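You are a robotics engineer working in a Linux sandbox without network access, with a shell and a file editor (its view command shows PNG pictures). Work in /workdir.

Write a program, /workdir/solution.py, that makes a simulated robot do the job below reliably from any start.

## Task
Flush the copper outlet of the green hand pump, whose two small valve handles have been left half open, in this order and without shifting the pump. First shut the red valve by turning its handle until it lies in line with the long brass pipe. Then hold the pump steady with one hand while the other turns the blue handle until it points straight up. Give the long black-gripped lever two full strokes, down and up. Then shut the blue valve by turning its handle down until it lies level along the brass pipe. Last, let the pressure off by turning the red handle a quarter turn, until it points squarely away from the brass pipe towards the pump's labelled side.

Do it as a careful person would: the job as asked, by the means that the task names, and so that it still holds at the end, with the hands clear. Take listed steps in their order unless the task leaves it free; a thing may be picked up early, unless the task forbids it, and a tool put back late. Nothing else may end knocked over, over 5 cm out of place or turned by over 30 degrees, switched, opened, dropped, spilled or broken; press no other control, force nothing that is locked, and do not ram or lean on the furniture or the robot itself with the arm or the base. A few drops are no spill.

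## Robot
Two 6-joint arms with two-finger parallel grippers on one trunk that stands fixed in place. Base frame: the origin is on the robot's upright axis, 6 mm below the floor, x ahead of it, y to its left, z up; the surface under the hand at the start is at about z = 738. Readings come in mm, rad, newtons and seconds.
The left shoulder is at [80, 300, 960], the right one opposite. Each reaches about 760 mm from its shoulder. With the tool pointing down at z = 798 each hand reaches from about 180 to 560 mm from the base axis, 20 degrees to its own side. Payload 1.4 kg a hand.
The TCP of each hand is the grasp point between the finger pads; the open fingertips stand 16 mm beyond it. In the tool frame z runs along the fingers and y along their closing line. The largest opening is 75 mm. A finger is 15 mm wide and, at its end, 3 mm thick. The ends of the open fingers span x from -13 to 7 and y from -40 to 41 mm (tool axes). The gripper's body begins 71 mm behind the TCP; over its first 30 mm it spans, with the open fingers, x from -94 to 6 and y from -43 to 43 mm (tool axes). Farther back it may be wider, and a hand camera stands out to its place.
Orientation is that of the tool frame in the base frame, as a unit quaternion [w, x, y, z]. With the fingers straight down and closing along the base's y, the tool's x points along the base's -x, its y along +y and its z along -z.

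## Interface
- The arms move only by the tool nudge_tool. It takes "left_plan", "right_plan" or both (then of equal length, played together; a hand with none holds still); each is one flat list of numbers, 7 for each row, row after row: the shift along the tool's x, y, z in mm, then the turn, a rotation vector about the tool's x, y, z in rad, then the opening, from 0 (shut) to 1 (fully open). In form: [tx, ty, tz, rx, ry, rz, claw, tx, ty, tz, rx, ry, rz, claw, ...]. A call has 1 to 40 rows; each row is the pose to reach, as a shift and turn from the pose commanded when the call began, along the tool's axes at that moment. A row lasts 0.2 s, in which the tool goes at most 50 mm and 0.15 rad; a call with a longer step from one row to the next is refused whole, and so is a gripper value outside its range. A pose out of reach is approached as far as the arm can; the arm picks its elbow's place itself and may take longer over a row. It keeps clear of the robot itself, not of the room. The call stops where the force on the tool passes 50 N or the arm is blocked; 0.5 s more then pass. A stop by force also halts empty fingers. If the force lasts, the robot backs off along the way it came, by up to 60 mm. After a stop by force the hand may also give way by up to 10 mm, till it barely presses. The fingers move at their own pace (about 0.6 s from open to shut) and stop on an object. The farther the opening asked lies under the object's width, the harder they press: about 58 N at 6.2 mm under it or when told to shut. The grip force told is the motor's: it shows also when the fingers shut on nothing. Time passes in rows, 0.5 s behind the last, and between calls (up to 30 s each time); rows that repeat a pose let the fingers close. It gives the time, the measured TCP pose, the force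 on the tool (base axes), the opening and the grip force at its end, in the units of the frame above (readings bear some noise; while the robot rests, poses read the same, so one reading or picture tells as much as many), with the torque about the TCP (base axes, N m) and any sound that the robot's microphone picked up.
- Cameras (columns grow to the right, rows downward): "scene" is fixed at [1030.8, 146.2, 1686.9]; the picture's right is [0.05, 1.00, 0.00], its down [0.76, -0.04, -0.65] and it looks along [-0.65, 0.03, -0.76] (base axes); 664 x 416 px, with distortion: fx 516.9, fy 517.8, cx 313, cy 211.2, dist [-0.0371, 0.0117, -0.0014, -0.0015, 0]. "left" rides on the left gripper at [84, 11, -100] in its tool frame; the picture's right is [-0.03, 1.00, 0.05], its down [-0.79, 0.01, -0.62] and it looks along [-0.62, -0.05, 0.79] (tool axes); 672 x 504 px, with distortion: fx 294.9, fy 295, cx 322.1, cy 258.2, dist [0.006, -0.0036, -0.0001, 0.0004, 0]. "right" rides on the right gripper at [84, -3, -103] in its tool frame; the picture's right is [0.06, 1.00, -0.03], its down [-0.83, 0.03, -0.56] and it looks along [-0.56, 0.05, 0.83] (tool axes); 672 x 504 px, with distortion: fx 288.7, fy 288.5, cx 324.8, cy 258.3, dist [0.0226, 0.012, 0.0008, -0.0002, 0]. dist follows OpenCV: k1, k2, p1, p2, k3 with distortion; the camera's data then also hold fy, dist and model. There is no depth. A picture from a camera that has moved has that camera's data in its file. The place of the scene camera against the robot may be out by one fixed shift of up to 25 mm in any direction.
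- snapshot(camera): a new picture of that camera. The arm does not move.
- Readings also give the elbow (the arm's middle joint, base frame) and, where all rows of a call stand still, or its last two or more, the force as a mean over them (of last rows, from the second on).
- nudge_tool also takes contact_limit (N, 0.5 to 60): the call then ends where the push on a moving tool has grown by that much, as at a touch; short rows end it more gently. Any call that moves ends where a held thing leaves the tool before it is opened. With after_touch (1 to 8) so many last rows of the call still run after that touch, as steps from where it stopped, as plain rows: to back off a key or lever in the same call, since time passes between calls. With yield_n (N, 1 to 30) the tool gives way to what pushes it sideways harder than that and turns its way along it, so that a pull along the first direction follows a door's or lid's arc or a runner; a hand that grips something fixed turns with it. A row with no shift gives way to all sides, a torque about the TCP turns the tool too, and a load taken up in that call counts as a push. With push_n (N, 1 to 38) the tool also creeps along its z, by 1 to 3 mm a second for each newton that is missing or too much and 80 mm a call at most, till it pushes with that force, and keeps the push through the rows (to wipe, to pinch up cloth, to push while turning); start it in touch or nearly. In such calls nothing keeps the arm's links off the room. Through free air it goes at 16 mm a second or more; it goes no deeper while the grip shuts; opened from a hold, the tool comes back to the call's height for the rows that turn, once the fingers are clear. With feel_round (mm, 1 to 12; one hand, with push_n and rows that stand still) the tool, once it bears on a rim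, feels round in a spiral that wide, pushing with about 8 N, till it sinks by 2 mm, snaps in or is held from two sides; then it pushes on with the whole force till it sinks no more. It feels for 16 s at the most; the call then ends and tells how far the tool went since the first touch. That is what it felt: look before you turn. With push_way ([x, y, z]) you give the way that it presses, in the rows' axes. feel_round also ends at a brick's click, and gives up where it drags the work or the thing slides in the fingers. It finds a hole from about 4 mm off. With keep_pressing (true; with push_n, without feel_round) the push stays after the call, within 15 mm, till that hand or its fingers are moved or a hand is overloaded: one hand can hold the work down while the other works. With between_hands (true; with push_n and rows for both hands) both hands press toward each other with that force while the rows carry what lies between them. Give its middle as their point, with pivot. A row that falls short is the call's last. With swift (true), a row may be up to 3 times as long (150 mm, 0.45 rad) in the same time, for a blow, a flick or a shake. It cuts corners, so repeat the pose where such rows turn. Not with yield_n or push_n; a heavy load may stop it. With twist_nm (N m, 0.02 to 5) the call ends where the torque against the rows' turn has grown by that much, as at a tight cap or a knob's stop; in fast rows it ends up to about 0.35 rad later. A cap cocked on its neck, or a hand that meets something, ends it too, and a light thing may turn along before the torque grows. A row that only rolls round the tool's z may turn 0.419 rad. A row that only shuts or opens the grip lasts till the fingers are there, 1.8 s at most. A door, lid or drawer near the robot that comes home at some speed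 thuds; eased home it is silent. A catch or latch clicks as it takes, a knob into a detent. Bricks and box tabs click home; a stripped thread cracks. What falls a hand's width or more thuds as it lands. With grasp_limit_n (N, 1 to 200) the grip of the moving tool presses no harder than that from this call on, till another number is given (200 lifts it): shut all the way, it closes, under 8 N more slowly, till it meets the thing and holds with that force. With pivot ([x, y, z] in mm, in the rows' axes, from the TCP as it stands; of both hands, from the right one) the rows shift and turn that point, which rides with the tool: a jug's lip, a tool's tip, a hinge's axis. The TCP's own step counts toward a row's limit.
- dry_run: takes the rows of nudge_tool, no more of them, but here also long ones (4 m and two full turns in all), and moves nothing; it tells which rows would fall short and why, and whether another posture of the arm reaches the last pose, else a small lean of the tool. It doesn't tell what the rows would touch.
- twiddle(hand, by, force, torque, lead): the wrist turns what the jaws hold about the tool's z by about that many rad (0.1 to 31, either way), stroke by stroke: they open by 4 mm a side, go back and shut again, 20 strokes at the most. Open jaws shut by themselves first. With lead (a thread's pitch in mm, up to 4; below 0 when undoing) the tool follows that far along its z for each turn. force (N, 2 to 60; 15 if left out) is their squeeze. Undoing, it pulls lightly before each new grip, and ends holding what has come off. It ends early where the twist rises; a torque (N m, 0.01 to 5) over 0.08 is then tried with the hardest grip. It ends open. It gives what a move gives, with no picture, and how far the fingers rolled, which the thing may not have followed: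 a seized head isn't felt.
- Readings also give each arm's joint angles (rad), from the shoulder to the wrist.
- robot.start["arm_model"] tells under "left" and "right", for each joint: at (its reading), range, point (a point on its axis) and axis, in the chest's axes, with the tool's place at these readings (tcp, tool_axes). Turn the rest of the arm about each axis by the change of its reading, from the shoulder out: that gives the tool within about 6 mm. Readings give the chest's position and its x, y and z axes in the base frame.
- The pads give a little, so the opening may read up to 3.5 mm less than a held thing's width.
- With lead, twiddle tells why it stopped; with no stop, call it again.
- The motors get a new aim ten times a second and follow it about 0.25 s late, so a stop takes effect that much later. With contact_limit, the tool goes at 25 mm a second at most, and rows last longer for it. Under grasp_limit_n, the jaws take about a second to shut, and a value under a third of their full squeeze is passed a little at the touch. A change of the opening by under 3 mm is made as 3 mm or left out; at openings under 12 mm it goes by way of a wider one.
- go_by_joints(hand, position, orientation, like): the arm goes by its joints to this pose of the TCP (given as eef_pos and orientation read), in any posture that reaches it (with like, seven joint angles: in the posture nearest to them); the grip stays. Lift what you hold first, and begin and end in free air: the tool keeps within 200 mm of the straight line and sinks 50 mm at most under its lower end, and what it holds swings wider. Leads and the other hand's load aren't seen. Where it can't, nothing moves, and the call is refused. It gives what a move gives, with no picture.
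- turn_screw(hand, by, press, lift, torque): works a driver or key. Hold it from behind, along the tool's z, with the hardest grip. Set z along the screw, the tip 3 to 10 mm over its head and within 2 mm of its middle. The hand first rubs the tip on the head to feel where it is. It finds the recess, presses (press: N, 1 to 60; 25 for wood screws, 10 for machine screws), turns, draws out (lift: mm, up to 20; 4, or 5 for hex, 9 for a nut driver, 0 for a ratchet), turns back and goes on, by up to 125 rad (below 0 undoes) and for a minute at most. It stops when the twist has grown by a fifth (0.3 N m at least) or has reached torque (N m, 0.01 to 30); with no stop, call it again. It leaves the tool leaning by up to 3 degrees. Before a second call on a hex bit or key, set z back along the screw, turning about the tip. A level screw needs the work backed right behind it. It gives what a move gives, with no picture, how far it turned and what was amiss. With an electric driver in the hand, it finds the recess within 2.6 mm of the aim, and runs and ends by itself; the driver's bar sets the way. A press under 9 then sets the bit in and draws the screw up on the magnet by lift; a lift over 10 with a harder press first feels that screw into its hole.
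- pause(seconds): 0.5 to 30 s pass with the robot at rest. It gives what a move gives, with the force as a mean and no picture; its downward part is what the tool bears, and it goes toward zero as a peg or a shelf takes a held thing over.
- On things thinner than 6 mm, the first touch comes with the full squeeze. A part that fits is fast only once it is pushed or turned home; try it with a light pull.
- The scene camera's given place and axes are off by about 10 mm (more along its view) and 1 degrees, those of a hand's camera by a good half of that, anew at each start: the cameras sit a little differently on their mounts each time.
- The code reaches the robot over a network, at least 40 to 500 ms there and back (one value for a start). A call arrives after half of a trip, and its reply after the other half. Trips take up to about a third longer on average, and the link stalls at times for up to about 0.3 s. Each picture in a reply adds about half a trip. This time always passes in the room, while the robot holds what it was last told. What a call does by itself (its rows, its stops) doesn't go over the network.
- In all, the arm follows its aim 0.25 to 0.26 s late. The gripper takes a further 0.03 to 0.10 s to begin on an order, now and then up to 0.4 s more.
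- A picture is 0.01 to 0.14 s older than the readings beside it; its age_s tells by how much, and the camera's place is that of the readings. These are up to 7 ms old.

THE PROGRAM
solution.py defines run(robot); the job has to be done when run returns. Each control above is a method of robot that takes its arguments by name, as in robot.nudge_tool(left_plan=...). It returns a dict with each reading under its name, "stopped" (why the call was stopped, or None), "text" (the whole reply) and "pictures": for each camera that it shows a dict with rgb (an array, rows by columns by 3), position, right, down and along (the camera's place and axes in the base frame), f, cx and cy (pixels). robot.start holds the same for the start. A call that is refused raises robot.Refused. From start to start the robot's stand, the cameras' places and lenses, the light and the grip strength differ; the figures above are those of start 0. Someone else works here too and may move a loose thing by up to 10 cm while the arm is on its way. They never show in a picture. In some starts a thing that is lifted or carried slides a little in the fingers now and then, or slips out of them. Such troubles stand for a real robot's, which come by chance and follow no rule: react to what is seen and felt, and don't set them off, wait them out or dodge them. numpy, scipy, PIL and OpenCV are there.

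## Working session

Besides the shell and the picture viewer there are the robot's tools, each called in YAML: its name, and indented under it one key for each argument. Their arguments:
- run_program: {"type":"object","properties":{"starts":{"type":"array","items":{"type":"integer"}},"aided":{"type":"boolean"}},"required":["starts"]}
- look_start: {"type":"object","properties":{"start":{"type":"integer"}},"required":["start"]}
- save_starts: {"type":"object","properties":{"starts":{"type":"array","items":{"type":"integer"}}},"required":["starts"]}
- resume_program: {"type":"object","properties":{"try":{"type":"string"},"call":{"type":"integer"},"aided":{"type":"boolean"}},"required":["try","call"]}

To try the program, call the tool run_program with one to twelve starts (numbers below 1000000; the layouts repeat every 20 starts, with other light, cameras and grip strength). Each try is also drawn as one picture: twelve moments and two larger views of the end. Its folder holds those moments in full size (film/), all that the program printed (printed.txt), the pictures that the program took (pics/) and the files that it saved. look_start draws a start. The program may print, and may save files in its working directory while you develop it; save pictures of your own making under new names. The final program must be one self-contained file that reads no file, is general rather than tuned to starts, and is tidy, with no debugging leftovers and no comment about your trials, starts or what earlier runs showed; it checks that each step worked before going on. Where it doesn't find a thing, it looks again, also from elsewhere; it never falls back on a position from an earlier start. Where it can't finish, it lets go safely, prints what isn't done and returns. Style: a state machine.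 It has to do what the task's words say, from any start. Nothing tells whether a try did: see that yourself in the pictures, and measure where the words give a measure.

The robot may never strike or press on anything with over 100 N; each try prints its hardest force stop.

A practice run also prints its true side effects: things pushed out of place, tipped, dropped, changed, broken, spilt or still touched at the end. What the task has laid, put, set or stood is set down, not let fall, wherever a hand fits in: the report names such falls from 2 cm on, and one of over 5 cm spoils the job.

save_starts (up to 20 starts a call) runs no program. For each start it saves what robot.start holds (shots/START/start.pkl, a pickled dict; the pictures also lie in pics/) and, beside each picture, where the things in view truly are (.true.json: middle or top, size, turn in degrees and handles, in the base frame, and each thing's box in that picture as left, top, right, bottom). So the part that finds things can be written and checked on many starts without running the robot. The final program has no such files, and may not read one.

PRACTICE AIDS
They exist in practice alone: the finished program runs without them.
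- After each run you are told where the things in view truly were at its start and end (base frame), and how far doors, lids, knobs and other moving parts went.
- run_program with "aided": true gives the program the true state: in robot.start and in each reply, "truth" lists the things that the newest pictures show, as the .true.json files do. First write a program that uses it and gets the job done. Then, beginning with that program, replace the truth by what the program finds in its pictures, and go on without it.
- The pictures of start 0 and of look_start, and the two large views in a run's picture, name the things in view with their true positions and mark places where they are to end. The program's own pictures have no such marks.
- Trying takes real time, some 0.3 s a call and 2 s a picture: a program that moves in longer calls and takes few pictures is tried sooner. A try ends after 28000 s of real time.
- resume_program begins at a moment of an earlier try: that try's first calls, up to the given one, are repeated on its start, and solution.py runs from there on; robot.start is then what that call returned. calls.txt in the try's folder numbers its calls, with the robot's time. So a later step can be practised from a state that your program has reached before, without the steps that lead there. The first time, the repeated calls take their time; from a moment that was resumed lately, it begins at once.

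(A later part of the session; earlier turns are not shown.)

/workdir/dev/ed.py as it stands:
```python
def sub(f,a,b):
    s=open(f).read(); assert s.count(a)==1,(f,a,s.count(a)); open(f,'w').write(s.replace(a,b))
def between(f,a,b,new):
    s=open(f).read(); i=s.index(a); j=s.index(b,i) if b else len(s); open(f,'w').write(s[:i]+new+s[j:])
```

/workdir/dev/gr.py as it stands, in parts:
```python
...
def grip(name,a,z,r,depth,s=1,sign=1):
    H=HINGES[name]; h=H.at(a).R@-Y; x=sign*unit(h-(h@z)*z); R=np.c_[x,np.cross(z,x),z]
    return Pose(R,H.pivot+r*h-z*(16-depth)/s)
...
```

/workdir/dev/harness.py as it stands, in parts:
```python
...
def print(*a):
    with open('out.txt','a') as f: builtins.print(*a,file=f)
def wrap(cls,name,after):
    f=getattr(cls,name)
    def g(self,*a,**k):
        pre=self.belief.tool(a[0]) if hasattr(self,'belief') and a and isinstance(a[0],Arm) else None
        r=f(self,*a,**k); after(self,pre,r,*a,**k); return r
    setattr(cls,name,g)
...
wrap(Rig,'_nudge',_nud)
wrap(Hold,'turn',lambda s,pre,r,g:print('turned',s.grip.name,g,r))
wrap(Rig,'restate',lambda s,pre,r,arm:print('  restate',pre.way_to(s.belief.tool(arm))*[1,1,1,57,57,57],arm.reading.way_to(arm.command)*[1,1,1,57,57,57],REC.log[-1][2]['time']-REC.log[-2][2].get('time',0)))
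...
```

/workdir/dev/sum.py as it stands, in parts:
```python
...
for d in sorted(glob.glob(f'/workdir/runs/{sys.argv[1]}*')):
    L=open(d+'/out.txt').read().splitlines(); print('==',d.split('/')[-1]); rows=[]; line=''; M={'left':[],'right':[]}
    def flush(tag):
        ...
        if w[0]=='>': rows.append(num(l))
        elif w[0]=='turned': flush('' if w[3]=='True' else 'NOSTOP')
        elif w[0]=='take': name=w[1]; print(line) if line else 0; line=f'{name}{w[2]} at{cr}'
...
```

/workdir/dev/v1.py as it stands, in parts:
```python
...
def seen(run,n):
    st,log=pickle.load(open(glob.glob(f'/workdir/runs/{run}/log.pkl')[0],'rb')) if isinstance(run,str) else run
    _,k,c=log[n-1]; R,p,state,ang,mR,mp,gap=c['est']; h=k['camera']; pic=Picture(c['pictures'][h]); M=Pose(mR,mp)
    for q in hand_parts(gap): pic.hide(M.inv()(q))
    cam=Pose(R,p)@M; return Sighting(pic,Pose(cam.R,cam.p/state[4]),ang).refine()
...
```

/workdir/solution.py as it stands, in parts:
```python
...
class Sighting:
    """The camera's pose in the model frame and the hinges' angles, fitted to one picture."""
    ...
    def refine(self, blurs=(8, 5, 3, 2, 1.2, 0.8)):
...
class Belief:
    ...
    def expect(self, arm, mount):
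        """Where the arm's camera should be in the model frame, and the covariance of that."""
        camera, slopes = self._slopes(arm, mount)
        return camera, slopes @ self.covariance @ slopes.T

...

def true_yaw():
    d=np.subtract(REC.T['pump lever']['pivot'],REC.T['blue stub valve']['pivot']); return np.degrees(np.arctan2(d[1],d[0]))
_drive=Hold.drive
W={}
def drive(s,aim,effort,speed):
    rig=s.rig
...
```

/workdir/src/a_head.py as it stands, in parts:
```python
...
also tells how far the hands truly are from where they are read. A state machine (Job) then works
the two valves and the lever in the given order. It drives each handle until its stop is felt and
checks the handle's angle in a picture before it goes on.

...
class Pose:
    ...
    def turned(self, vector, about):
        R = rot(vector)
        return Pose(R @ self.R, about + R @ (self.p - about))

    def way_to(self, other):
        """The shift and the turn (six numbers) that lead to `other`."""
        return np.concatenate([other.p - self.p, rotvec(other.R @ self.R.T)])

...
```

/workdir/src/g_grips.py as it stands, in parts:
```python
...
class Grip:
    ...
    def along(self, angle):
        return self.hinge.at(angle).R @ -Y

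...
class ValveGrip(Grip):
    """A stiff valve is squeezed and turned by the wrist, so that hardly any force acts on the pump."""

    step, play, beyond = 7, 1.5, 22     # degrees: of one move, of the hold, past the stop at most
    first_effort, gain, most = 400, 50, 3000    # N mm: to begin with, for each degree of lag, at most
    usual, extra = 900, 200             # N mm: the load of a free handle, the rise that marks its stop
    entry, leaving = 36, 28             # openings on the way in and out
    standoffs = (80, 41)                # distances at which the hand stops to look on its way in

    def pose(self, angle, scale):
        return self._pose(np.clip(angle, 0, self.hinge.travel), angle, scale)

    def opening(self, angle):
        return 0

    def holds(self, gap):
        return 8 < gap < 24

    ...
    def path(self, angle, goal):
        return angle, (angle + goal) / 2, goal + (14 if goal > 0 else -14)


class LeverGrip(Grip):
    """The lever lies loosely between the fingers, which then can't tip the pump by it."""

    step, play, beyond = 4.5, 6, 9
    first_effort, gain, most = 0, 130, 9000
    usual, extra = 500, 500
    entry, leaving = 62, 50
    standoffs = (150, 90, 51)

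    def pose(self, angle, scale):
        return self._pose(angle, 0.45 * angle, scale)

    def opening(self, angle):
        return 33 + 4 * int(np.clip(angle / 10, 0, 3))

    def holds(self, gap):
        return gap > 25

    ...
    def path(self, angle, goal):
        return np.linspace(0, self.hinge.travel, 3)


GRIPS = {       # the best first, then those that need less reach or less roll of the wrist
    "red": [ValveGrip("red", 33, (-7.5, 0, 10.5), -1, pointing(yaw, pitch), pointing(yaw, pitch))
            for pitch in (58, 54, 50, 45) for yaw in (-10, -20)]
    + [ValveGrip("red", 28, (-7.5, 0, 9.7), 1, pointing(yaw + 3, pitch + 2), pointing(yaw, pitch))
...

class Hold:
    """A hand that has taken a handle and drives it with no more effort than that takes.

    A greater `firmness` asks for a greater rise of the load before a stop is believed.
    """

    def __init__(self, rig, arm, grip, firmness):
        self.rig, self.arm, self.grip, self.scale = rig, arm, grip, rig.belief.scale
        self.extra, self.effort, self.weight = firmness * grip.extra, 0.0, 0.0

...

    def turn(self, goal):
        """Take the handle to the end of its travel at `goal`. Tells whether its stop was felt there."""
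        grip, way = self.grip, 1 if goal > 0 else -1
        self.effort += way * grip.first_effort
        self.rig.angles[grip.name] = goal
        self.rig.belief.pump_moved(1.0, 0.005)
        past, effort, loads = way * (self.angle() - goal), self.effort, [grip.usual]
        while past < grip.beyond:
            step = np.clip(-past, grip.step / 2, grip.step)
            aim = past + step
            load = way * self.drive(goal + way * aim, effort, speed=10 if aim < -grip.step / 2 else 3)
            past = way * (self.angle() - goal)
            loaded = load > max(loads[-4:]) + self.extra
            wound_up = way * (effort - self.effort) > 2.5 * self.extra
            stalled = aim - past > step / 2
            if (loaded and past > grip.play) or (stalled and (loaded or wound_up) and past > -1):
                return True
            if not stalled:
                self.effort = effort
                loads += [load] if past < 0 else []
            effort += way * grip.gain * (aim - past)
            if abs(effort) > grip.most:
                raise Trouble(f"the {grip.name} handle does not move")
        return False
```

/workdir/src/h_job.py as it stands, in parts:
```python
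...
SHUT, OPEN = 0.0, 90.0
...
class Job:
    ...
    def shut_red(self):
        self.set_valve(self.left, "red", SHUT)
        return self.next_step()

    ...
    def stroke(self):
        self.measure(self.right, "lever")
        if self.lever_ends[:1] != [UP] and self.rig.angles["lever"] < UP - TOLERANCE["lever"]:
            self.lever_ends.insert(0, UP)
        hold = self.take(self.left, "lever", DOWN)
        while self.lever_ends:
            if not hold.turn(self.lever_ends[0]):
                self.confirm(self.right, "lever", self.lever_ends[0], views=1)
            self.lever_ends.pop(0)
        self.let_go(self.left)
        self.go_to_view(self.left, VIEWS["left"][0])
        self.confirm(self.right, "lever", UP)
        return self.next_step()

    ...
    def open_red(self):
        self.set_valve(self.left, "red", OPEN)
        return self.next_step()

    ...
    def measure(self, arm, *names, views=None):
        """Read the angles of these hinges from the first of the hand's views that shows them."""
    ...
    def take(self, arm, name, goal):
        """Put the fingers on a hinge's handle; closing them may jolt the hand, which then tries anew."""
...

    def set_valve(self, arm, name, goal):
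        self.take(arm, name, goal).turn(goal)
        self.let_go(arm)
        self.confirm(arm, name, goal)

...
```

```bash
cd /workdir && cat > dev/w.py <<'EOF'
import sys,re
for d in sys.argv[1:]:
    last=''
    for l in open(f'/workdir/runs/{d}/out.txt'):
        l=l.rstrip()
        if l.startswith('   >'):
            w=l.split(); last='%6s %6s u%5s %s %s'%(w[1],w[2],w[4],re.findall(r'\] ([\d.]+ \[.*?\])',l)[0].replace('. ',' ').replace('  ',' '),l[l.index('tq'):l.index(' b ')])
        elif l.startswith('WATCH'): print(last,'|',l[6:].replace(', ',' '))
        elif not l.startswith(('look','  restate','  creep','  fingers')): print(l[:110])
EOF
python dev/w.py 032_start17356
```

```text
  measure red 1.0 TRUE r 0 b -0 l 36 pump [611.0, 61.0, 944.0] -93.0
  measure blue 1.0 TRUE r 0 b -0 l 36 pump [611.0, 61.0, 944.0] -93.0
  measure lever 36.0 TRUE r 0 b -0 l 36 pump [611.0, 61.0, 944.0] -93.0
take red 8
   7.5    3.6 u 0.40 16.2 [-6 2 3.] tq -0.88 r 1 | 0.45 240 [0.06 -0.13 0.03 0.02 0.01 0.01] true 0.0
  10.6    7.2 u 0.60 16.4 [-3 2 8.] tq -0.93 r 4 | 0.45 241 [-0.01 -0.26 -0.0 0.03 0.0 0.02] true 0.0
  14.2   11.3 u 0.77 16.6 [-1 1 13.] tq -0.97 r 7 | 0.45 236 [-0.12 -0.22 0.04 0.04 0.01 0.01] true 0.0
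  18.3   16.0 u 0.91 16.9 [-1 2 14.] tq -1.00 r 10 | 0.45 234 [-0.14 -0.22 0.08 0.04 0.01 0.0] true 0.0
  23.0   21.3 u 1.03 17.2 [ 2 1 15.] tq -0.98 r 15 | 0.44 227 [0.05 -0.06 0.22 0.04 0.05 -0.03] true 0.0
  28.3   27.1 u 1.11 17.6 [-4 3 12.] tq -0.99 r 20 | 0.44 228 [-0.16 0.03 0.12 0.06 0.03 -0.06] true 0.0
  34.1   32.9 u 1.17 17.6 [-1 2 13.] tq -0.94 r 26 | 0.45 244 [-0.01 0.14 0.16 0.04 0.05 -0.05] true 0.0
  39.9   39.7 u 1.23 17.6 [ 5 0 15.] tq -0.99 r 33 | 0.46 234 [0.28 0.16 0.32 0.05 0.1 -0.06] true 0.0
  46.7   46.7 u 1.24 17.3 [-4 4 11.] tq -0.93 r 41 | 0.48 236 [0.34 0.36 0.35 0.02 0.11 -0.07] true 0.0
  53.7   52.7 u 1.24 17.6 [-2 4 12.] tq -0.95 r 46 | 0.48 239 [0.46 0.2 0.42 0.02 0.11 -0.03] true 0.0
  59.7   59.8 u 1.29 17.6 [ 3 0 15.] tq -0.91 r 53 | 0.48 253 [0.4 0.12 0.16 0.02 0.07 -0.01] true 0.0
  66.8   67.2 u 1.29 17.6 [ 2 1 16.] tq -0.94 r 60 | 0.47 254 [0.23 0.17 0.12 0.02 0.06 -0.03] true 0.0
  74.2   75.6 u 1.27 17.2 [ 4 -0 17.] tq -0.97 r 69 | 0.45 254 [0.34 0.02 0.18 0.03 0.07 -0.02] true 0.0
  82.6   84.3 u 1.20 15.9 [ 2 -0 18.] tq -0.88 r 80 | 0.46 271 [0.12 -0.09 0.04 -0.01 0.01 0.03] true 0.0
  90.0   91.7 u 1.11 15.0 [ 1 -1 16.] tq -0.88 r 90 | 0.46 273 [0.32 -0.3 0.07 -0.0 0.03 0.06] true 0.0
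  95.2   94.7 u 1.02 15.3 [-4 2 12.] tq -1.11 r 90 | 0.46 271 [4.74 -6.08 0.3 -0.01 0.07 1.13] true -1.0
  98.2   97.3 u 1.05 15.7 [ 1 -1 16.] tq -1.24 r 90 | 0.45 266 [8.14 -10.21 0.34 -0.01 0.07 1.93] true -2.0
turned red 90.0 True
  measure red 89.0 TRUE r 90 b -0 l 36 pump [612.0, 60.0, 944.0] -95.0
take red 11
  83.5   86.4 u-0.40 15.3 [ 6 -3 7.] tq 0.66 r 88 | 0.45 263 [-0.23 -0.2 -0.17 0.0 -0.05 0.03] true 0.0
  79.4   81.6 u-0.55 15.9 [ 4 -2 12.] tq 0.81 r 84 | 0.45 260 [-0.31 -0.12 0.06 0.02 -0.01 -0.01] true 0.0
  74.6   76.2 u-0.66 16.1 [ 3 -1 15.] tq 0.80 r 79 | 0.44 254 [-0.42 0.05 -0.03 0.01 -0.02 -0.03] true 0.0
  69.2   70.6 u-0.74 16.2 [ 1 -2 15.] tq 0.77 r 73 | 0.44 250 [-0.6 -0.07 -0.02 0.04 -0.03 -0.04] true 0.0
  63.6   64.7 u-0.81 16.4 [ 1 -1 14.] tq 0.76 r 67 | 0.46 249 [-0.68 -0.12 -0.09 0.04 -0.05 -0.03] true 0.0
  57.7   58.7 u-0.86 16.5 [-1 -2 14.] tq 0.78 r 62 | 0.48 248 [-0.51 -0.09 -0.09 0.05 -0.02 -0.04] true 0.0
  51.7   52.6 u-0.91 16.6 [ 0 -1 13.] tq 0.80 r 56 | 0.47 240 [-0.58 -0.14 -0.04 0.03 -0.04 -0.01] true 0.0
  45.6   47.0 u-0.96 16.6 [-3 0 11.] tq 0.77 r 50 | 0.48 237 [-0.5 -0.01 0.1 0.02 -0.01 -0.03] true 0.0
  40.0   41.0 u-1.03 16.6 [-5 -0 12.] tq 0.80 r 45 | 0.48 237 [-0.51 0.0 -0.05 0.01 -0.04 -0.02] true 0.0
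  34.0   35.8 u-1.08 16.6 [-0 -2 13.] tq 0.80 r 40 | 0.46 233 [-0.45 0.06 0.08 0.01 -0.01 -0.04] true 0.0
  28.8   30.4 u-1.17 16.6 [-3 -2 12.] tq 0.86 r 35 | 0.44 233 [-0.58 0.18 0.14 0.05 0.01 -0.11] true 0.0
  23.4   25.1 u-1.25 16.6 [-2 -1 11.] tq 0.77 r 29 | 0.43 229 [-0.77 0.02 0.14 0.06 -0.01 -0.09] true 0.0
  18.1   19.4 u-1.33 16.5 [-3 -3 12.] tq 0.82 r 23 | 0.44 223 [-0.82 -0.15 -0.08 0.1 -0.03 -0.1] true 0.0
  12.4   13.3 u-1.40 16.5 [-3 -1 11.] tq 0.87 r 17 | 0.43 218 [-0.6 -0.03 0.03 0.07 -0.01 -0.09] true 0.0
   6.3    7.6 u-1.44 16.8 [ 0 -3 11.] tq 0.86 r 13 | 0.44 220 [-0.9 -0.19 -0.09 0.1 -0.04 -0.1] true 0.0
   0.6    4.3 u-1.51 17.2 [-5 -1 11.] tq 1.07 r 10 | 0.43 219 [-1.0 -0.2 -0.06 0.09 -0.05 -0.09] true 0.0
   0.0    2.1 u-1.69 17.6 [ 1 -4 13.] tq 1.09 r 10 | 0.44 222 [-7.93 4.09 -0.07 0.12 -0.07 -1.3] true 1.3
  -1.4    0.8 u-1.80 17.6 [ 1 -4 12.] tq 1.17 r 10 | 0.44 226 [-11.31 6.79 0.17 0.09 -0.04 -1.95] true 2.0
turned red 0.0 True
  measure red 11.0 TRUE r 10 b -0 l 36 pump [614.0, 64.0, 944.0] -93.0
Could not shut the red valve: the red handle stands 11 degrees short.
  measure red 11.0 TRUE r 10 b -0 l 36 pump [614.0, 64.0, 944.0] -93.0
  measure blue 1.0 TRUE r 10 b -0 l 36 pump [614.0, 64.0, 944.0] -93.0
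  measure lever 36.0 TRUE r 10 b -0 l 36 pump [614.0, 64.0, 944.0] -93.0
take red 0
   3.2    7.7 u-0.40 16.1 [ 3 -2 5.] tq 0.79 r 10 | 0.46 251 [-0.08 0.1 0.13 -0.03 -0.01 0.0] true 0.0
   0.7    4.3 u-0.63 16.2 [-8 5 6.] tq 0.88 r 7 | 0.46 253 [-0.16 0.1 0.13 -0.04 -0.01 0.0] true 0.0
   0.0    2.6 u-0.80 16.4 [-3 -0 13.] tq 0.78 r 5 | 0.46 253 [-0.33 0.07 0.02 -0.03 -0.04 0.01] true 0.0
  -0.9    1.6 u-0.93 16.4 [-4 1 12.] tq 0.86 r 4 | 0.46 251 [-0.37 -0.02 -0.13 -0.03 -0.05 0.01] true 0.0
  -1.9   -0.5 u-1.06 16.5 [-5 2 12.] tq 0.83 r 3 | 0.46 253 [-0.38 -0.0 0.01 -0.04 -0.05 0.02] true 0.0
  -4.0   -2.2 u-1.13 16.6 [-5 1 12.] tq 0.89 r 1 | 0.46 254 [-0.39 -0.02 -0.11 -0.04 -0.06 0.03] true 0.0
  -5.7   -4.1 u-1.22 16.6 [-5 3 11.] tq 1.10 r -0 | 0.46 256 [-0.45 0.14 -0.16 -0.05 -0.07 0.01] true 0.0
  -7.6   -5.3 u-1.30 17.0 [-2 0 12.] tq 1.17 r -0 | 0.46 255 [-0.28 0.08 0.13 -0.06 -0.04 0.03] true 0.0
  -8.8   -6.9 u-1.42 17.4 [-3 -0 13.] tq 1.35 r -0 | 0.46 254 [-0.38 0.01 0.01 -0.05 -0.05 0.02] true 0.0
turned red 0.0 True
  measure red 1.0 TRUE r 0 b -0 l 36 pump [614.0, 64.0, 944.0] -93.0
take red 8
   7.1    3.1 u 0.40 16.1 [ 3 -2 8.] tq -0.87 r 1 | 0.45 247 [0.08 -0.12 0.29 -0.0 0.03 0.03] true 0.0
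  10.1    6.6 u 0.60 16.2 [ 4 -1 10.] tq -0.84 r 4 | 0.46 247 [-0.2 -0.21 0.1 0.02 -0.01 0.02] true 0.0
  13.6   10.6 u 0.77 16.6 [-2 1 13.] tq -1.01 r 7 | 0.45 243 [-0.15 -0.15 0.32 0.0 0.01 0.02] true 0.0
  17.6   15.3 u 0.92 16.8 [-0 2 12.] tq -0.95 r 10 | 0.45 239 [-0.11 -0.1 0.23 0.01 0.02 0.01] true 0.0
  22.3   20.4 u 1.04 17.2 [ 3 0 15.] tq -0.95 r 15 | 0.45 234 [-0.04 0.12 0.53 0.02 0.06 -0.03] true 0.0
  27.4   26.1 u 1.14 17.3 [ 1 2 12.] tq -0.86 r 20 | 0.44 233 [0.08 0.18 0.56 0.02 0.08 -0.05] true 0.0
  33.1   31.8 u 1.20 17.3 [ 2 1 14.] tq -0.93 r 26 | 0.45 241 [-0.1 0.13 0.46 0.04 0.06 -0.06] true 0.0
  38.8   38.5 u 1.26 17.3 [-1 2 12.] tq -0.81 r 33 | 0.44 237 [0.16 0.18 0.51 0.02 0.09 -0.04] true 0.0
  45.5   44.7 u 1.28 17.2 [-2 3 12.] tq -1.04 r 39 | 0.47 238 [0.39 0.42 0.56 0.01 0.12 -0.06] true 0.0
  51.7   51.0 u 1.32 17.4 [-2 4 12.] tq -0.93 r 45 | 0.48 242 [0.32 0.59 0.6 -0.01 0.11 -0.08] true 0.0
  58.0   58.3 u 1.35 17.7 [-3 4 12.] tq -0.92 r 52 | 0.48 242 [0.2 0.42 0.36 0.01 0.08 -0.07] true 0.0
  65.3   65.9 u 1.34 17.7 [ 2 2 14.] tq -0.93 r 59 | 0.48 256 [0.31 0.11 0.16 0.01 0.06 -0.0] true 0.0
  72.9   74.6 u 1.31 17.2 [ 0 2 15.] tq -0.97 r 68 | 0.45 256 [0.15 0.1 0.2 0.01 0.05 -0.01] true 0.0
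  81.6   83.2 u 1.22 16.0 [-3 4 14.] tq -0.88 r 79 | 0.45 267 [0.28 0.07 0.34 -0.05 0.04 0.04] true 0.0
  90.0   91.3 u 1.14 15.0 [ 3 0 17.] tq -0.84 r 90 | 0.46 277 [0.2 -0.16 0.35 -0.04 0.03 0.06] true 0.0
  94.8   94.4 u 1.08 15.6 [-4 0 14.] tq -1.15 r 90 | 0.46 273 [0.67 -0.94 0.2 -0.01 0.02 0.17] true 0.0
  97.9   97.3 u 1.10 16.1 [-4 2 12.] tq -1.21 r 90 | 0.45 266 [6.65 -8.65 -0.0 -0.02 -0.02 1.62] true -1.4
turned red 90.0 True
  measure red 89.0 TRUE r 90 b -0 l 36 pump [614.0, 63.0, 944.0] -95.0
Done: the outlet is flushed, the blue valve is shut and the red valve is open.
```

```bash
cd /workdir && grep -v nudge_tool runs/030_start14293/calls.txt | awk '{printf "%s:%s:%s ", $1,$2,substr($4,1,2)}'; echo; ls runs/030_start14293/pics/*.png | xargs -n1 basename | tr '\n' ' '; echo; grep -A70 "take lever" runs/031_start14293/out.txt | cut -c1-85
```

```text
3:6.2:sn 4:8.9:sn 6:14.9:sn 8:17.8:sn 9:20.1:go 11:25.7:sn 13:27.7:sn 32:56.0:sn 33:57.6:go 35:59.4:sn 37:61.4:sn 45:71.0:go 47:76.0:sn 49:78.2:sn 71:106.3:sn 75:111.2:sn 77:115.1:go 79:120.7:sn 81:123.3:sn 83:126.4:sn 144:212.5:sn 145:213.3:sn 147:217.5:sn 149:220.6:sn 150:222.3:sn 151:224.3:go 153:230.2:sn 155:232.8:sn 157:234.8:sn 198:291.6:sn 199:293.5:go 201:295.4:sn 203:297.4:sn 211:307.2:go 213:311.2:sn 215:313.3:sn 244:351.1:sn 249:358.7:go 251:363.2:sn 253:365.4:sn 277:401.7:sn 
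000_left.png 000_right.png 000_scene.png 004_left.png 005_right.png 008_left.png 010_right.png 015_left.png 017_left.png 041_left.png 044_left.png 047_left.png 059_right.png 061_right.png 088_right.png 092_right.png 098_left.png 100_left.png 102_left.png 172_left.png 173_right.png 176_left.png 178_right.png 179_right.png 183_left.png 185_left.png 187_left.png 232_right.png 235_left.png 237_left.png 248_right.png 250_right.png 282_right.png 289_left.png 291_left.png 317_left.png 
take lever 0
   > 31.4 34.5 u 0.00 [ 0.5 -0.5  1.4] 44.5 [-8.  5.  0.] tq 0.10 r 0 b 90 l 36 pump 
   > 30.0 31.1 u -0.40 [ 1.3 -0.3  0.1] 44.5 [-2.  2.  2.] tq 0.10 r 0 b 90 l 33 pump
   > 26.6 25.8 u -0.55 [-0.6  1.2 -2.7] 40.8 [-5.  3.  1.] tq 0.09 r 0 b 90 l 27 pump
   > 21.3 21.4 u -0.44 [-0.7  1.3 -2.6] 40.8 [-6.  4.  1.] tq 0.06 r 0 b 90 l 23 pump
   > 16.9 17.4 u -0.46 [-0.5  1.1 -2.1] 37.1 [-9.  4.  0.] tq 0.08 r 0 b 90 l 19 pump
   > 12.9 13.3 u -0.52 [-1.3  0.5 -0.9] 37.1 [ 1. -0.  2.] tq 0.10 r 0 b 90 l 15 pump
   > 8.8 8.9 u -0.56 [-0.9  0.4 -0.8] 33.3 [-11.   5.   2.] tq 0.02 r 0 b 90 l 10 pum
   > 4.4 4.3 u -0.59 [-1.6  0.2 -0.5] 33.3 [-13.   7.   2.] tq 0.01 r 0 b 90 l 6 pump
   > 0.0 1.2 u -0.58 [-2.2 -1.2  1.1] 33.3 [2. 0. 2.] tq 0.04 r 0 b 90 l 4 pump [669.
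   > -1.0 -0.6 u -0.73 [-2.4 -1.3  1. ] 33.3 [ 4. -1.  2.] tq 0.02 r 0 b 90 l 2 pump 
  text#102 heard: thud
   > -2.9 -2.6 u -0.79 [-3.2 -1.5  0.9] 33.3 [ 3. -1.  5.] tq 0.03 r 0 b 90 l 0 pump 
   > -4.8 -3.1 u -0.83 [-4.9 -3.   2.2] 33.3 [ 2. -1.  4.] tq 0.08 r 0 b 90 l 0 pump 
   > -5.3 -3.9 u -1.05 [-4.3 -4.6  4. ] 33.7 [ 6. -2.  5.] tq 0.04 r 0 b 90 l 0 pump 
   > -6.2 -4.5 u -1.24 [-6.7 -6.6  5.5] 33.7 [ 3. -1.  6.] tq 0.10 r 0 b 90 l 0 pump 
turned lever 0.0 True
   > 0.0 -3.2 u -0.78 [-5.  -4.3  3.5] 33.7 [16. -7.  2.] tq -0.01 r 0 b 90 l 0 pump 
   > 1.3 -0.4 u -0.36 [-4.8 -3.7  3.4] 33.3 [15. -7.  1.] tq 0.00 r 0 b 90 l 2 pump [
   > 4.1 4.0 u -0.14 [-5.6 -3.9  4.5] 33.3 [11. -4.  1.] tq -0.11 r 0 b 90 l 6 pump [
   > 8.5 8.9 u -0.13 [-6.2 -3.8  5.6] 33.3 [14. -5.  0.] tq -0.06 r 0 b 90 l 11 pump 
   > 13.4 12.9 u -0.18 [-5.9 -2.4  4.3] 37.4 [ 6. -2.  1.] tq -0.03 r 0 b 90 l 15 pum
   > 17.4 16.8 u -0.11 [-5.8 -1.4  3.5] 37.4 [ 7. -2. -1.] tq -0.03 r 0 b 90 l 18 pum
   > 21.3 20.7 u -0.04 [-4.6 -1.   3.3] 41.5 [ 8. -3. -0.] tq -0.06 r 0 b 90 l 23 pum
   > 25.2 25.6 u 0.03 [-4.2 -0.8  3.9] 41.5 [ 7. -2. -0.] tq -0.07 r 0 b 90 l 27 pump
   > 30.1 28.9 u -0.02 [-2.7 -0.2  2.3] 44.5 [13. -6. -1.] tq -0.09 r 0 b 90 l 30 pum
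   > 33.4 34.2 u 0.14 [-3.1 -0.5  4.5] 44.5 [ 6. -2. -0.] tq -0.01 r 0 b 90 l 35 pump
   > 36.5 35.3 u 0.04 [-2.8 -0.1  3. ] 44.5 [ 7. -2.  0.] tq -0.05 r 0 b 90 l 36 pump
   > 37.5 37.6 u 0.19 [-1.8 -0.4  3.3] 44.5 [-1. -1. -1.] tq -0.05 r 0 b 90 l 36 pump
   > 39.8 38.5 u 0.18 [-2.8  0.4  1.9] 44.5 [ 7. -4. -2.] tq -0.01 r 0 b 90 l 36 pump
   > 40.8 39.1 u 0.35 [-4.3  1.1  1.3] 44.5 [ 6. -3. -2.] tq 0.03 r 0 b 90 l 36 pump 
   > 41.3 39.5 u 0.57 [-4.8  1.3  1.2] 44.5 [ 4. -4. -3.] tq -0.04 r 0 b 90 l 36 pump
   > 41.7 39.9 u 0.81 [-5.4  1.5  1. ] 44.9 [ 0. -3. -4.] tq 0.08 r 0 b 90 l 36 pump 
   > 42.1 40.2 u 1.06 [-5.5  1.6  1. ] 44.9 [ 2. -5. -5.] tq 0.15 r 0 b 90 l 36 pump 
turned lever 36.0 True
   > 35.7 37.3 u 0.19 [-3.8  0.6  2.1] 44.5 [-1.  1. -4.] tq 0.04 r 0 b 90 l 36 pump 
   > 32.8 34.5 u -0.02 [-2.9  0.3  1.7] 44.5 [-6.  3. -1.] tq 0.06 r 0 b 90 l 36 pump
   > 30.0 32.6 u -0.24 [-1.5 -0.   1.4] 44.5 [-5.  3.  1.] tq 0.11 r 0 b 90 l 34 pump
   > 28.1 26.4 u -0.58 [-1.5  1.2 -2.3] 40.8 [-5.  3.  0.] tq 0.12 r 0 b 90 l 28 pump
   > 21.9 22.6 u -0.36 [-1.8  0.7 -1. ] 40.8 [-7.  6.  0.] tq 0.10 r 0 b 90 l 24 pump
   > 18.1 18.7 u -0.45 [-1.2  0.7 -1.2] 37.1 [-7.  4.  0.] tq 0.12 r 0 b 90 l 20 pump
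   > 14.2 14.1 u -0.53 [-1.   1.  -1.7] 37.1 [-6.  3.  2.] tq 0.10 r 0 b 90 l 15 pump
   > 9.6 9.9 u -0.51 [-1.4  0.5 -0.8] 33.0 [-8.  5.  2.] tq 0.08 r 0 b 90 l 11 pump [
   > 5.4 6.0 u -0.55 [-2.1 -0.5  0.4] 33.0 [-8.  5.  2.] tq 0.13 r 0 b 90 l 8 pump [6
   > 1.5 2.0 u -0.63 [-2.1 -0.6  0.4] 33.3 [-4.  1.  3.] tq 0.05 r 0 b 90 l 4 pump [6
   > -0.3 0.1 u -0.69 [-2.3 -0.9  0.6] 33.3 [-1.  1.  2.] tq 0.05 r 0 b 90 l 2 pump [
  text#134 heard: thud
   > -2.2 -2.4 u -0.74 [-2.4 -0.9  0.4] 33.3 [-8.  4.  2.] tq 0.11 r 0 b 90 l 0 pump 
   > -4.7 -2.8 u -0.70 [-3.  -1.9  1.4] 33.3 [-6.  3.  3.] tq 0.05 r 0 b 90 l 0 pump 
   > -5.1 -3.7 u -0.95 [-3.9 -4.7  4.3] 33.3 [ 6. -3.  4.] tq 0.00 r 0 b 90 l 0 pump 
   > -5.9 -4.2 u -1.13 [-5.6 -5.3  4.3] 33.3 [-2.  1.  4.] tq 0.06 r 0 b 90 l 0 pump 
   > -6.4 -5.1 u -1.35 [-6.6 -6.4  5.1] 33.7 [-0.  0.  5.] tq -0.02 r 0 b 90 l 0 pump
turned lever 0.0 True
   > -0.6 -3.2 u -0.74 [-4.3 -3.8  3.2] 33.3 [15. -6.  1.] tq -0.04 r 0 b 90 l 0 pump
   > 1.3 -0.5 u -0.40 [-5.  -3.9  3.6] 33.3 [13. -5.  1.] tq -0.01 r 0 b 90 l 2 pump 
   > 4.0 3.7 u -0.16 [-5.9 -4.1  4.6] 33.0 [-2.  1.  0.] tq -0.03 r 0 b 90 l 6 pump [
   > 8.2 8.6 u -0.13 [-6.3 -3.6  5. ] 33.0 [11. -4.  0.] tq -0.06 r 0 b 90 l 11 pump 
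   > 13.1 12.2 u -0.17 [-5.1 -2.   3.5] 37.4 [10. -4.  0.] tq -0.06 r 0 b 90 l 14 pum
   > 16.7 15.9 u -0.06 [-5.4 -2.1  4.5] 37.1 [13. -7. -1.] tq -0.03 r 0 b 90 l 18 pum
   > 20.4 20.4 u 0.04 [-4.1 -1.9  5. ] 41.5 [ 4. -2. -0.] tq -0.07 r 0 b 90 l 23 pump
   > 24.9 25.6 u 0.04 [-4.4 -1.3  5.2] 41.5 [12. -5. -0.] tq -0.08 r 0 b 90 l 27 pump
   > 30.1 28.8 u -0.05 [-3.5 -0.1  2.4] 45.6 [-0.  0.  1.] tq -0.03 r 0 b 90 l 30 pum
   > 33.3 33.5 u 0.12 [-1.7 -0.8  4. ] 45.6 [ 8. -4.  1.] tq -0.09 r 0 b 90 l 35 pump
   > 36.0 35.4 u 0.10 [-2.2 -0.4  3.4] 45.2 [ 5. -2. -1.] tq -0.08 r 0 b 90 l 36 pump
   > 37.6 37.7 u 0.18 [-1.7 -0.6  3.9] 45.2 [ 6. -2. -1.] tq -0.05 r 0 b 90 l 36 pump
   > 40.0 38.8 u 0.17 [-3.2  0.3  2.6] 45.6 [ 7. -3. -2.] tq -0.02 r 0 b 90 l 36 pump
   > 41.0 39.1 u 0.33 [-4.1  0.8  2. ] 45.6 [ 1. -2. -3.] tq 0.06 r 0 b 90 l 36 pump 
   > 41.4 39.5 u 0.57 [-4.4  1.1  1.4] 45.6 [ 4. -3. -3.] tq 0.02 r 0 b 90 l 36 pump 
   > 41.7 39.9 u 0.81 [-4.9  1.2  1.6] 45.6 [ 2. -3. -4.] tq 0.04 r 0 b 90 l 36 pump 
turned lever 36.0 True
  fingers 50 50.3 [ 0.2 -0.2 -0.1] 0.0 TRUE r 0 b 90 l 36 pump [669.0, 50.0, 837.0] -
```

View /workdir/runs/030_start14293/film.png

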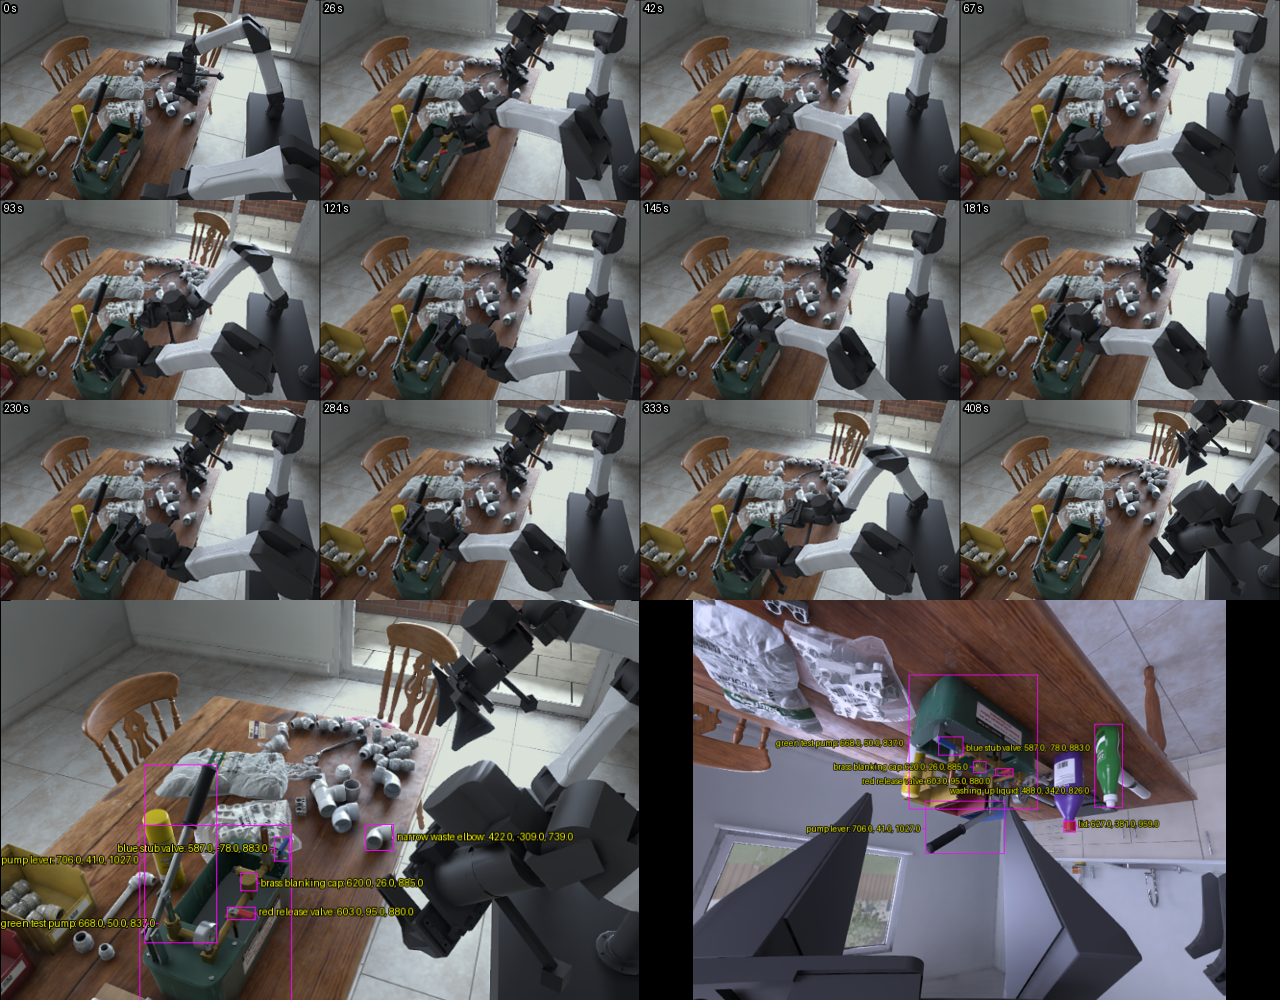

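```bash
cd /workdir && cp -r src dev/src_v020 && cat > /tmp/e.py <<'EOF'
import sys; sys.path.insert(0,'/workdir/dev')
from ed import sub, between
G,J,A='/workdir/src/g_grips.py','/workdir/src/h_job.py','/workdir/src/a_head.py'
sub(A,'''It drives each handle until its stop is felt and
checks the handle's angle in a picture before it goes on.''','''It drives each handle until its stop is felt or
seen, and checks the handle's angle in a picture before it goes on.''')
sub(G,'''    standoffs = (80, 41)                # distances at which the hand stops to look on its way in
''','''    standoffs = (80, 41)                # distances at which the hand stops to look on its way in
    watched = 90                        # degrees before the stop from which on each move is watched
''')
sub(G,'''        return angle, (angle + goal) / 2, goal + (14 if goal > 0 else -14)
''','''        return angle, (angle + goal) / 2, goal + (14 if goal > 0 else -14)

    def seen_at_stop(self, watch, goal):
        """The fingers hide the handle, but at its stop it may begin to take the pump along."""
        return abs(watch.turns[-1]) > 0.3
''')
sub(G,'''    standoffs = (150, 90, 51)
''','''    standoffs = (150, 90, 51)
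    watched = 0
''')
sub(G,'''        return np.linspace(0, self.hinge.travel, 3)
''','''        return np.linspace(0, self.hinge.travel, 3)

    def seen_at_stop(self, watch, goal):
        angle = watch.sighting.measure(self.name)
        return angle is not None and abs(np.clip(angle, 0, self.hinge.travel) - goal) < 0.5
''')
sub(G,'''class Hold:
''','''class Watch:
    """The camera of a hand at rest, which follows the pump while the other hand works on it."""

    def __init__(self, rig, arm):
        self.rig, self.arm, self.sighting = rig, arm, None
        self.turns = [0.0]      # of the pump about the upright, in degrees from look to look
        self.look({})

    def look(self, angles):
        """Tells whether a new picture shows the pump; `angles` are those of the hinges being turned."""
        rig, before = self.rig, self.sighting
        picture = rig.picture(self.arm)
        camera = before.camera if before else rig.belief.expect(self.arm, rig.mounts[self.arm.hand])[0]
        sighting = Sighting(picture, camera, {**rig.angles, **angles}).refine()
        if sighting.match < 0.3 or sighting.support < 60:
            return False
        self.sighting = sighting
        self.turns += [np.degrees(camera.way_to(sighting.camera)[5])] if before else []
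        return True


class Hold:
''')
sub(G,'''    def __init__(self, rig, arm, grip, firmness):
        self.rig, self.arm, self.grip, self.scale = rig, arm, grip, rig.belief.scale
''','''    def __init__(self, rig, arm, grip, firmness):
        self.rig, self.arm, self.grip, self.scale = rig, arm, grip, rig.belief.scale
''')
sub(G,'''    def turn(self, goal):
        """Take the handle to the end of its travel at `goal`. Tells whether its stop was felt there."""
''','''    def turn(self, goal, watch=None):
        """Take the handle to the end of its travel at `goal`. Tells whether its stop was felt or seen."""
''')
sub(G,'''            loaded = load > max''','''            if watch and past > -grip.watched and watch.look({grip.name: goal + way * min(past, 0)}):
                if past > -1 and grip.seen_at_stop(watch, goal):
                    return True
                if abs(sum(watch.turns)) > 2:
                    return False
            loaded = load > max''')
sub(J,'''        self.set_valve(self.left, "red", SHUT)
''','''        self.set_valve(self.left, "red", SHUT, watcher=self.right)
''')
sub(J,'''        self.set_valve(self.left, "red", OPEN)
''','''        self.set_valve(self.left, "red", OPEN, watcher=self.right)
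''')
sub(J,'''            if not hold.turn(self.lever_ends[0]):''','''            if not hold.turn(self.lever_ends[0], watcher=self.right):''')
sub(J,'''    def set_valve(self, arm, name, goal):
        self.take(arm, name, goal).turn(goal)
''','''    def set_valve(self, arm, name, goal, watcher=None):
        self.take(arm, name, goal).turn(goal, watcher)
''')
sub(G,'''    def turn(self, goal, watch=None):''','''    def turn(self, goal, watcher=None):''')
sub(G,'''        grip, way = self.grip, 1 if goal > 0 else -1
''','''        grip, way, watch = self.grip, 1 if goal > 0 else -1, watcher and Watch(self.rig, watcher)
''')
sub(G,'''        self.look({})
''','')
H='/workdir/dev/harness.py'
sub(H,"wrap(Hold,'turn',lambda s,pre,r,g:","wrap(Hold,'turn',lambda s,pre,r,g,*a,**k:")
open(H,'a').write('''def true_yaw():
    if not REC.T: return 0
    d=np.subtract(REC.T['pump lever']['pivot'],REC.T['blue stub valve']['pivot']); return np.degrees(np.arctan2(d[1],d[0]))
wrap(Watch,'look',lambda s,pre,r,a:print('WATCH','%.2f %.0f %.2f sum %.2f'%(s.sighting.match,s.sighting.support,s.turns[-1],sum(s.turns)) if r else 'NONE','yaw %.1f'%true_yaw()))
''')
S='/workdir/dev/sum.py'
sub(S,"        elif w[0]=='turned':","""        elif w[0]=='WATCH':
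            if w[1]=='NONE': line+=' W:NONE'
            else:
                M['watch'].append((float(w[1]),float(w[2])))
                if abs(float(w[3]))>0.2: line+=' W'+w[3]
        elif w[0]=='turned':""")
sub(S,"M={'left':[],'right':[]}","M={'left':[],'right':[],'watch':[]}")
EOF
python /tmp/e.py && dev/build.sh dev/harness.py && sed -n '/^class Watch/,/^# -----/p' solution.py
```

```text
1240 solution.py
class Watch:
    """The camera of a hand at rest, which follows the pump while the other hand works on it."""

    def __init__(self, rig, arm):
        self.rig, self.arm, self.sighting = rig, arm, None
        self.turns = [0.0]      # of the pump about the upright, in degrees from look to look

    def look(self, angles):
        """Tells whether a new picture shows the pump; `angles` are those of the hinges being turned."""
        rig, before = self.rig, self.sighting
        picture = rig.picture(self.arm)
        camera = before.camera if before else rig.belief.expect(self.arm, rig.mounts[self.arm.hand])[0]
        sighting = Sighting(picture, camera, {**rig.angles, **angles}).refine()
        if sighting.match < 0.3 or sighting.support < 60:
            return False
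        self.sighting = sighting
        self.turns += [np.degrees(camera.way_to(sighting.camera)[5])] if before else []
        return True


class Hold:
    """A hand that has taken a handle and drives it with no more effort than that takes.

    A greater `firmness` asks for a greater rise of the load before a stop is believed.
    """

    def __init__(self, rig, arm, grip, firmness):
        self.rig, self.arm, self.grip, self.scale = rig, arm, grip, rig.belief.scale
        self.extra, self.effort, self.weight = firmness * grip.extra, 0.0, 0.0

    def angle(self):
        tool = self.rig.belief.tool(self.arm)
        angle = self.grip.angle(tool, self.scale)
        astray = np.linalg.norm(tool.p - self.grip.pose(angle, self.scale).p)
        if astray > 16 or not self.grip.holds(self.arm.gap):
            raise Trouble(f"the fingers are not on the {self.grip.name} handle")
        return angle

    def drive(self, aim, effort, speed):
        """Make one move; gives the torque about the hinge that the hand then exerts."""
        grip, turning = self.grip, self.grip.wrench(aim, self.scale)
        self.weight = min(self.weight + 5, grip.weight())
        wrench = effort * turning + (0, 0, -self.weight, 0, 0, 0)
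        exerted = self.rig.strain(self.arm, grip.pose(aim, self.scale), wrench,
                                  opening=grip.opening(aim), speed=speed)
        return exerted @ turning / (turning @ turning)

    def turn(self, goal, watcher=None):
        """Take the handle to the end of its travel at `goal`. Tells whether its stop was felt or seen."""
        grip, way, watch = self.grip, 1 if goal > 0 else -1, watcher and Watch(self.rig, watcher)
        self.effort += way * grip.first_effort
        self.rig.angles[grip.name] = goal
        self.rig.belief.pump_moved(1.0, 0.005)
        past, effort, loads = way * (self.angle() - goal), self.effort, [grip.usual]
        while past < grip.beyond:
            step = np.clip(-past, grip.step / 2, grip.step)
            aim = past + step
            load = way * self.drive(goal + way * aim, effort, speed=10 if aim < -grip.step / 2 else 3)
            past = way * (self.angle() - goal)
            if watch and past > -grip.watched and watch.look({grip.name: goal + way * min(past, 0)}):
                if past > -1 and grip.seen_at_stop(watch, goal):
                    return True
                if abs(sum(watch.turns)) > 2:
                    return False
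            loaded = load > max(loads[-4:]) + self.extra
            wound_up = way * (effort - self.effort) > 2.5 * self.extra
            stalled = aim - past > step / 2
            if (loaded and past > grip.play) or (stalled and (loaded or wound_up) and past > -1):
                return True
            if not stalled:
                self.effort = effort
                loads += [load] if past < 0 else []
            effort += way * grip.gain * (aim - past)
            if abs(effort) > grip.most:
                raise Trouble(f"the {grip.name} handle does not move")
        return False


# ---------------------------------------------------------------- the job
```

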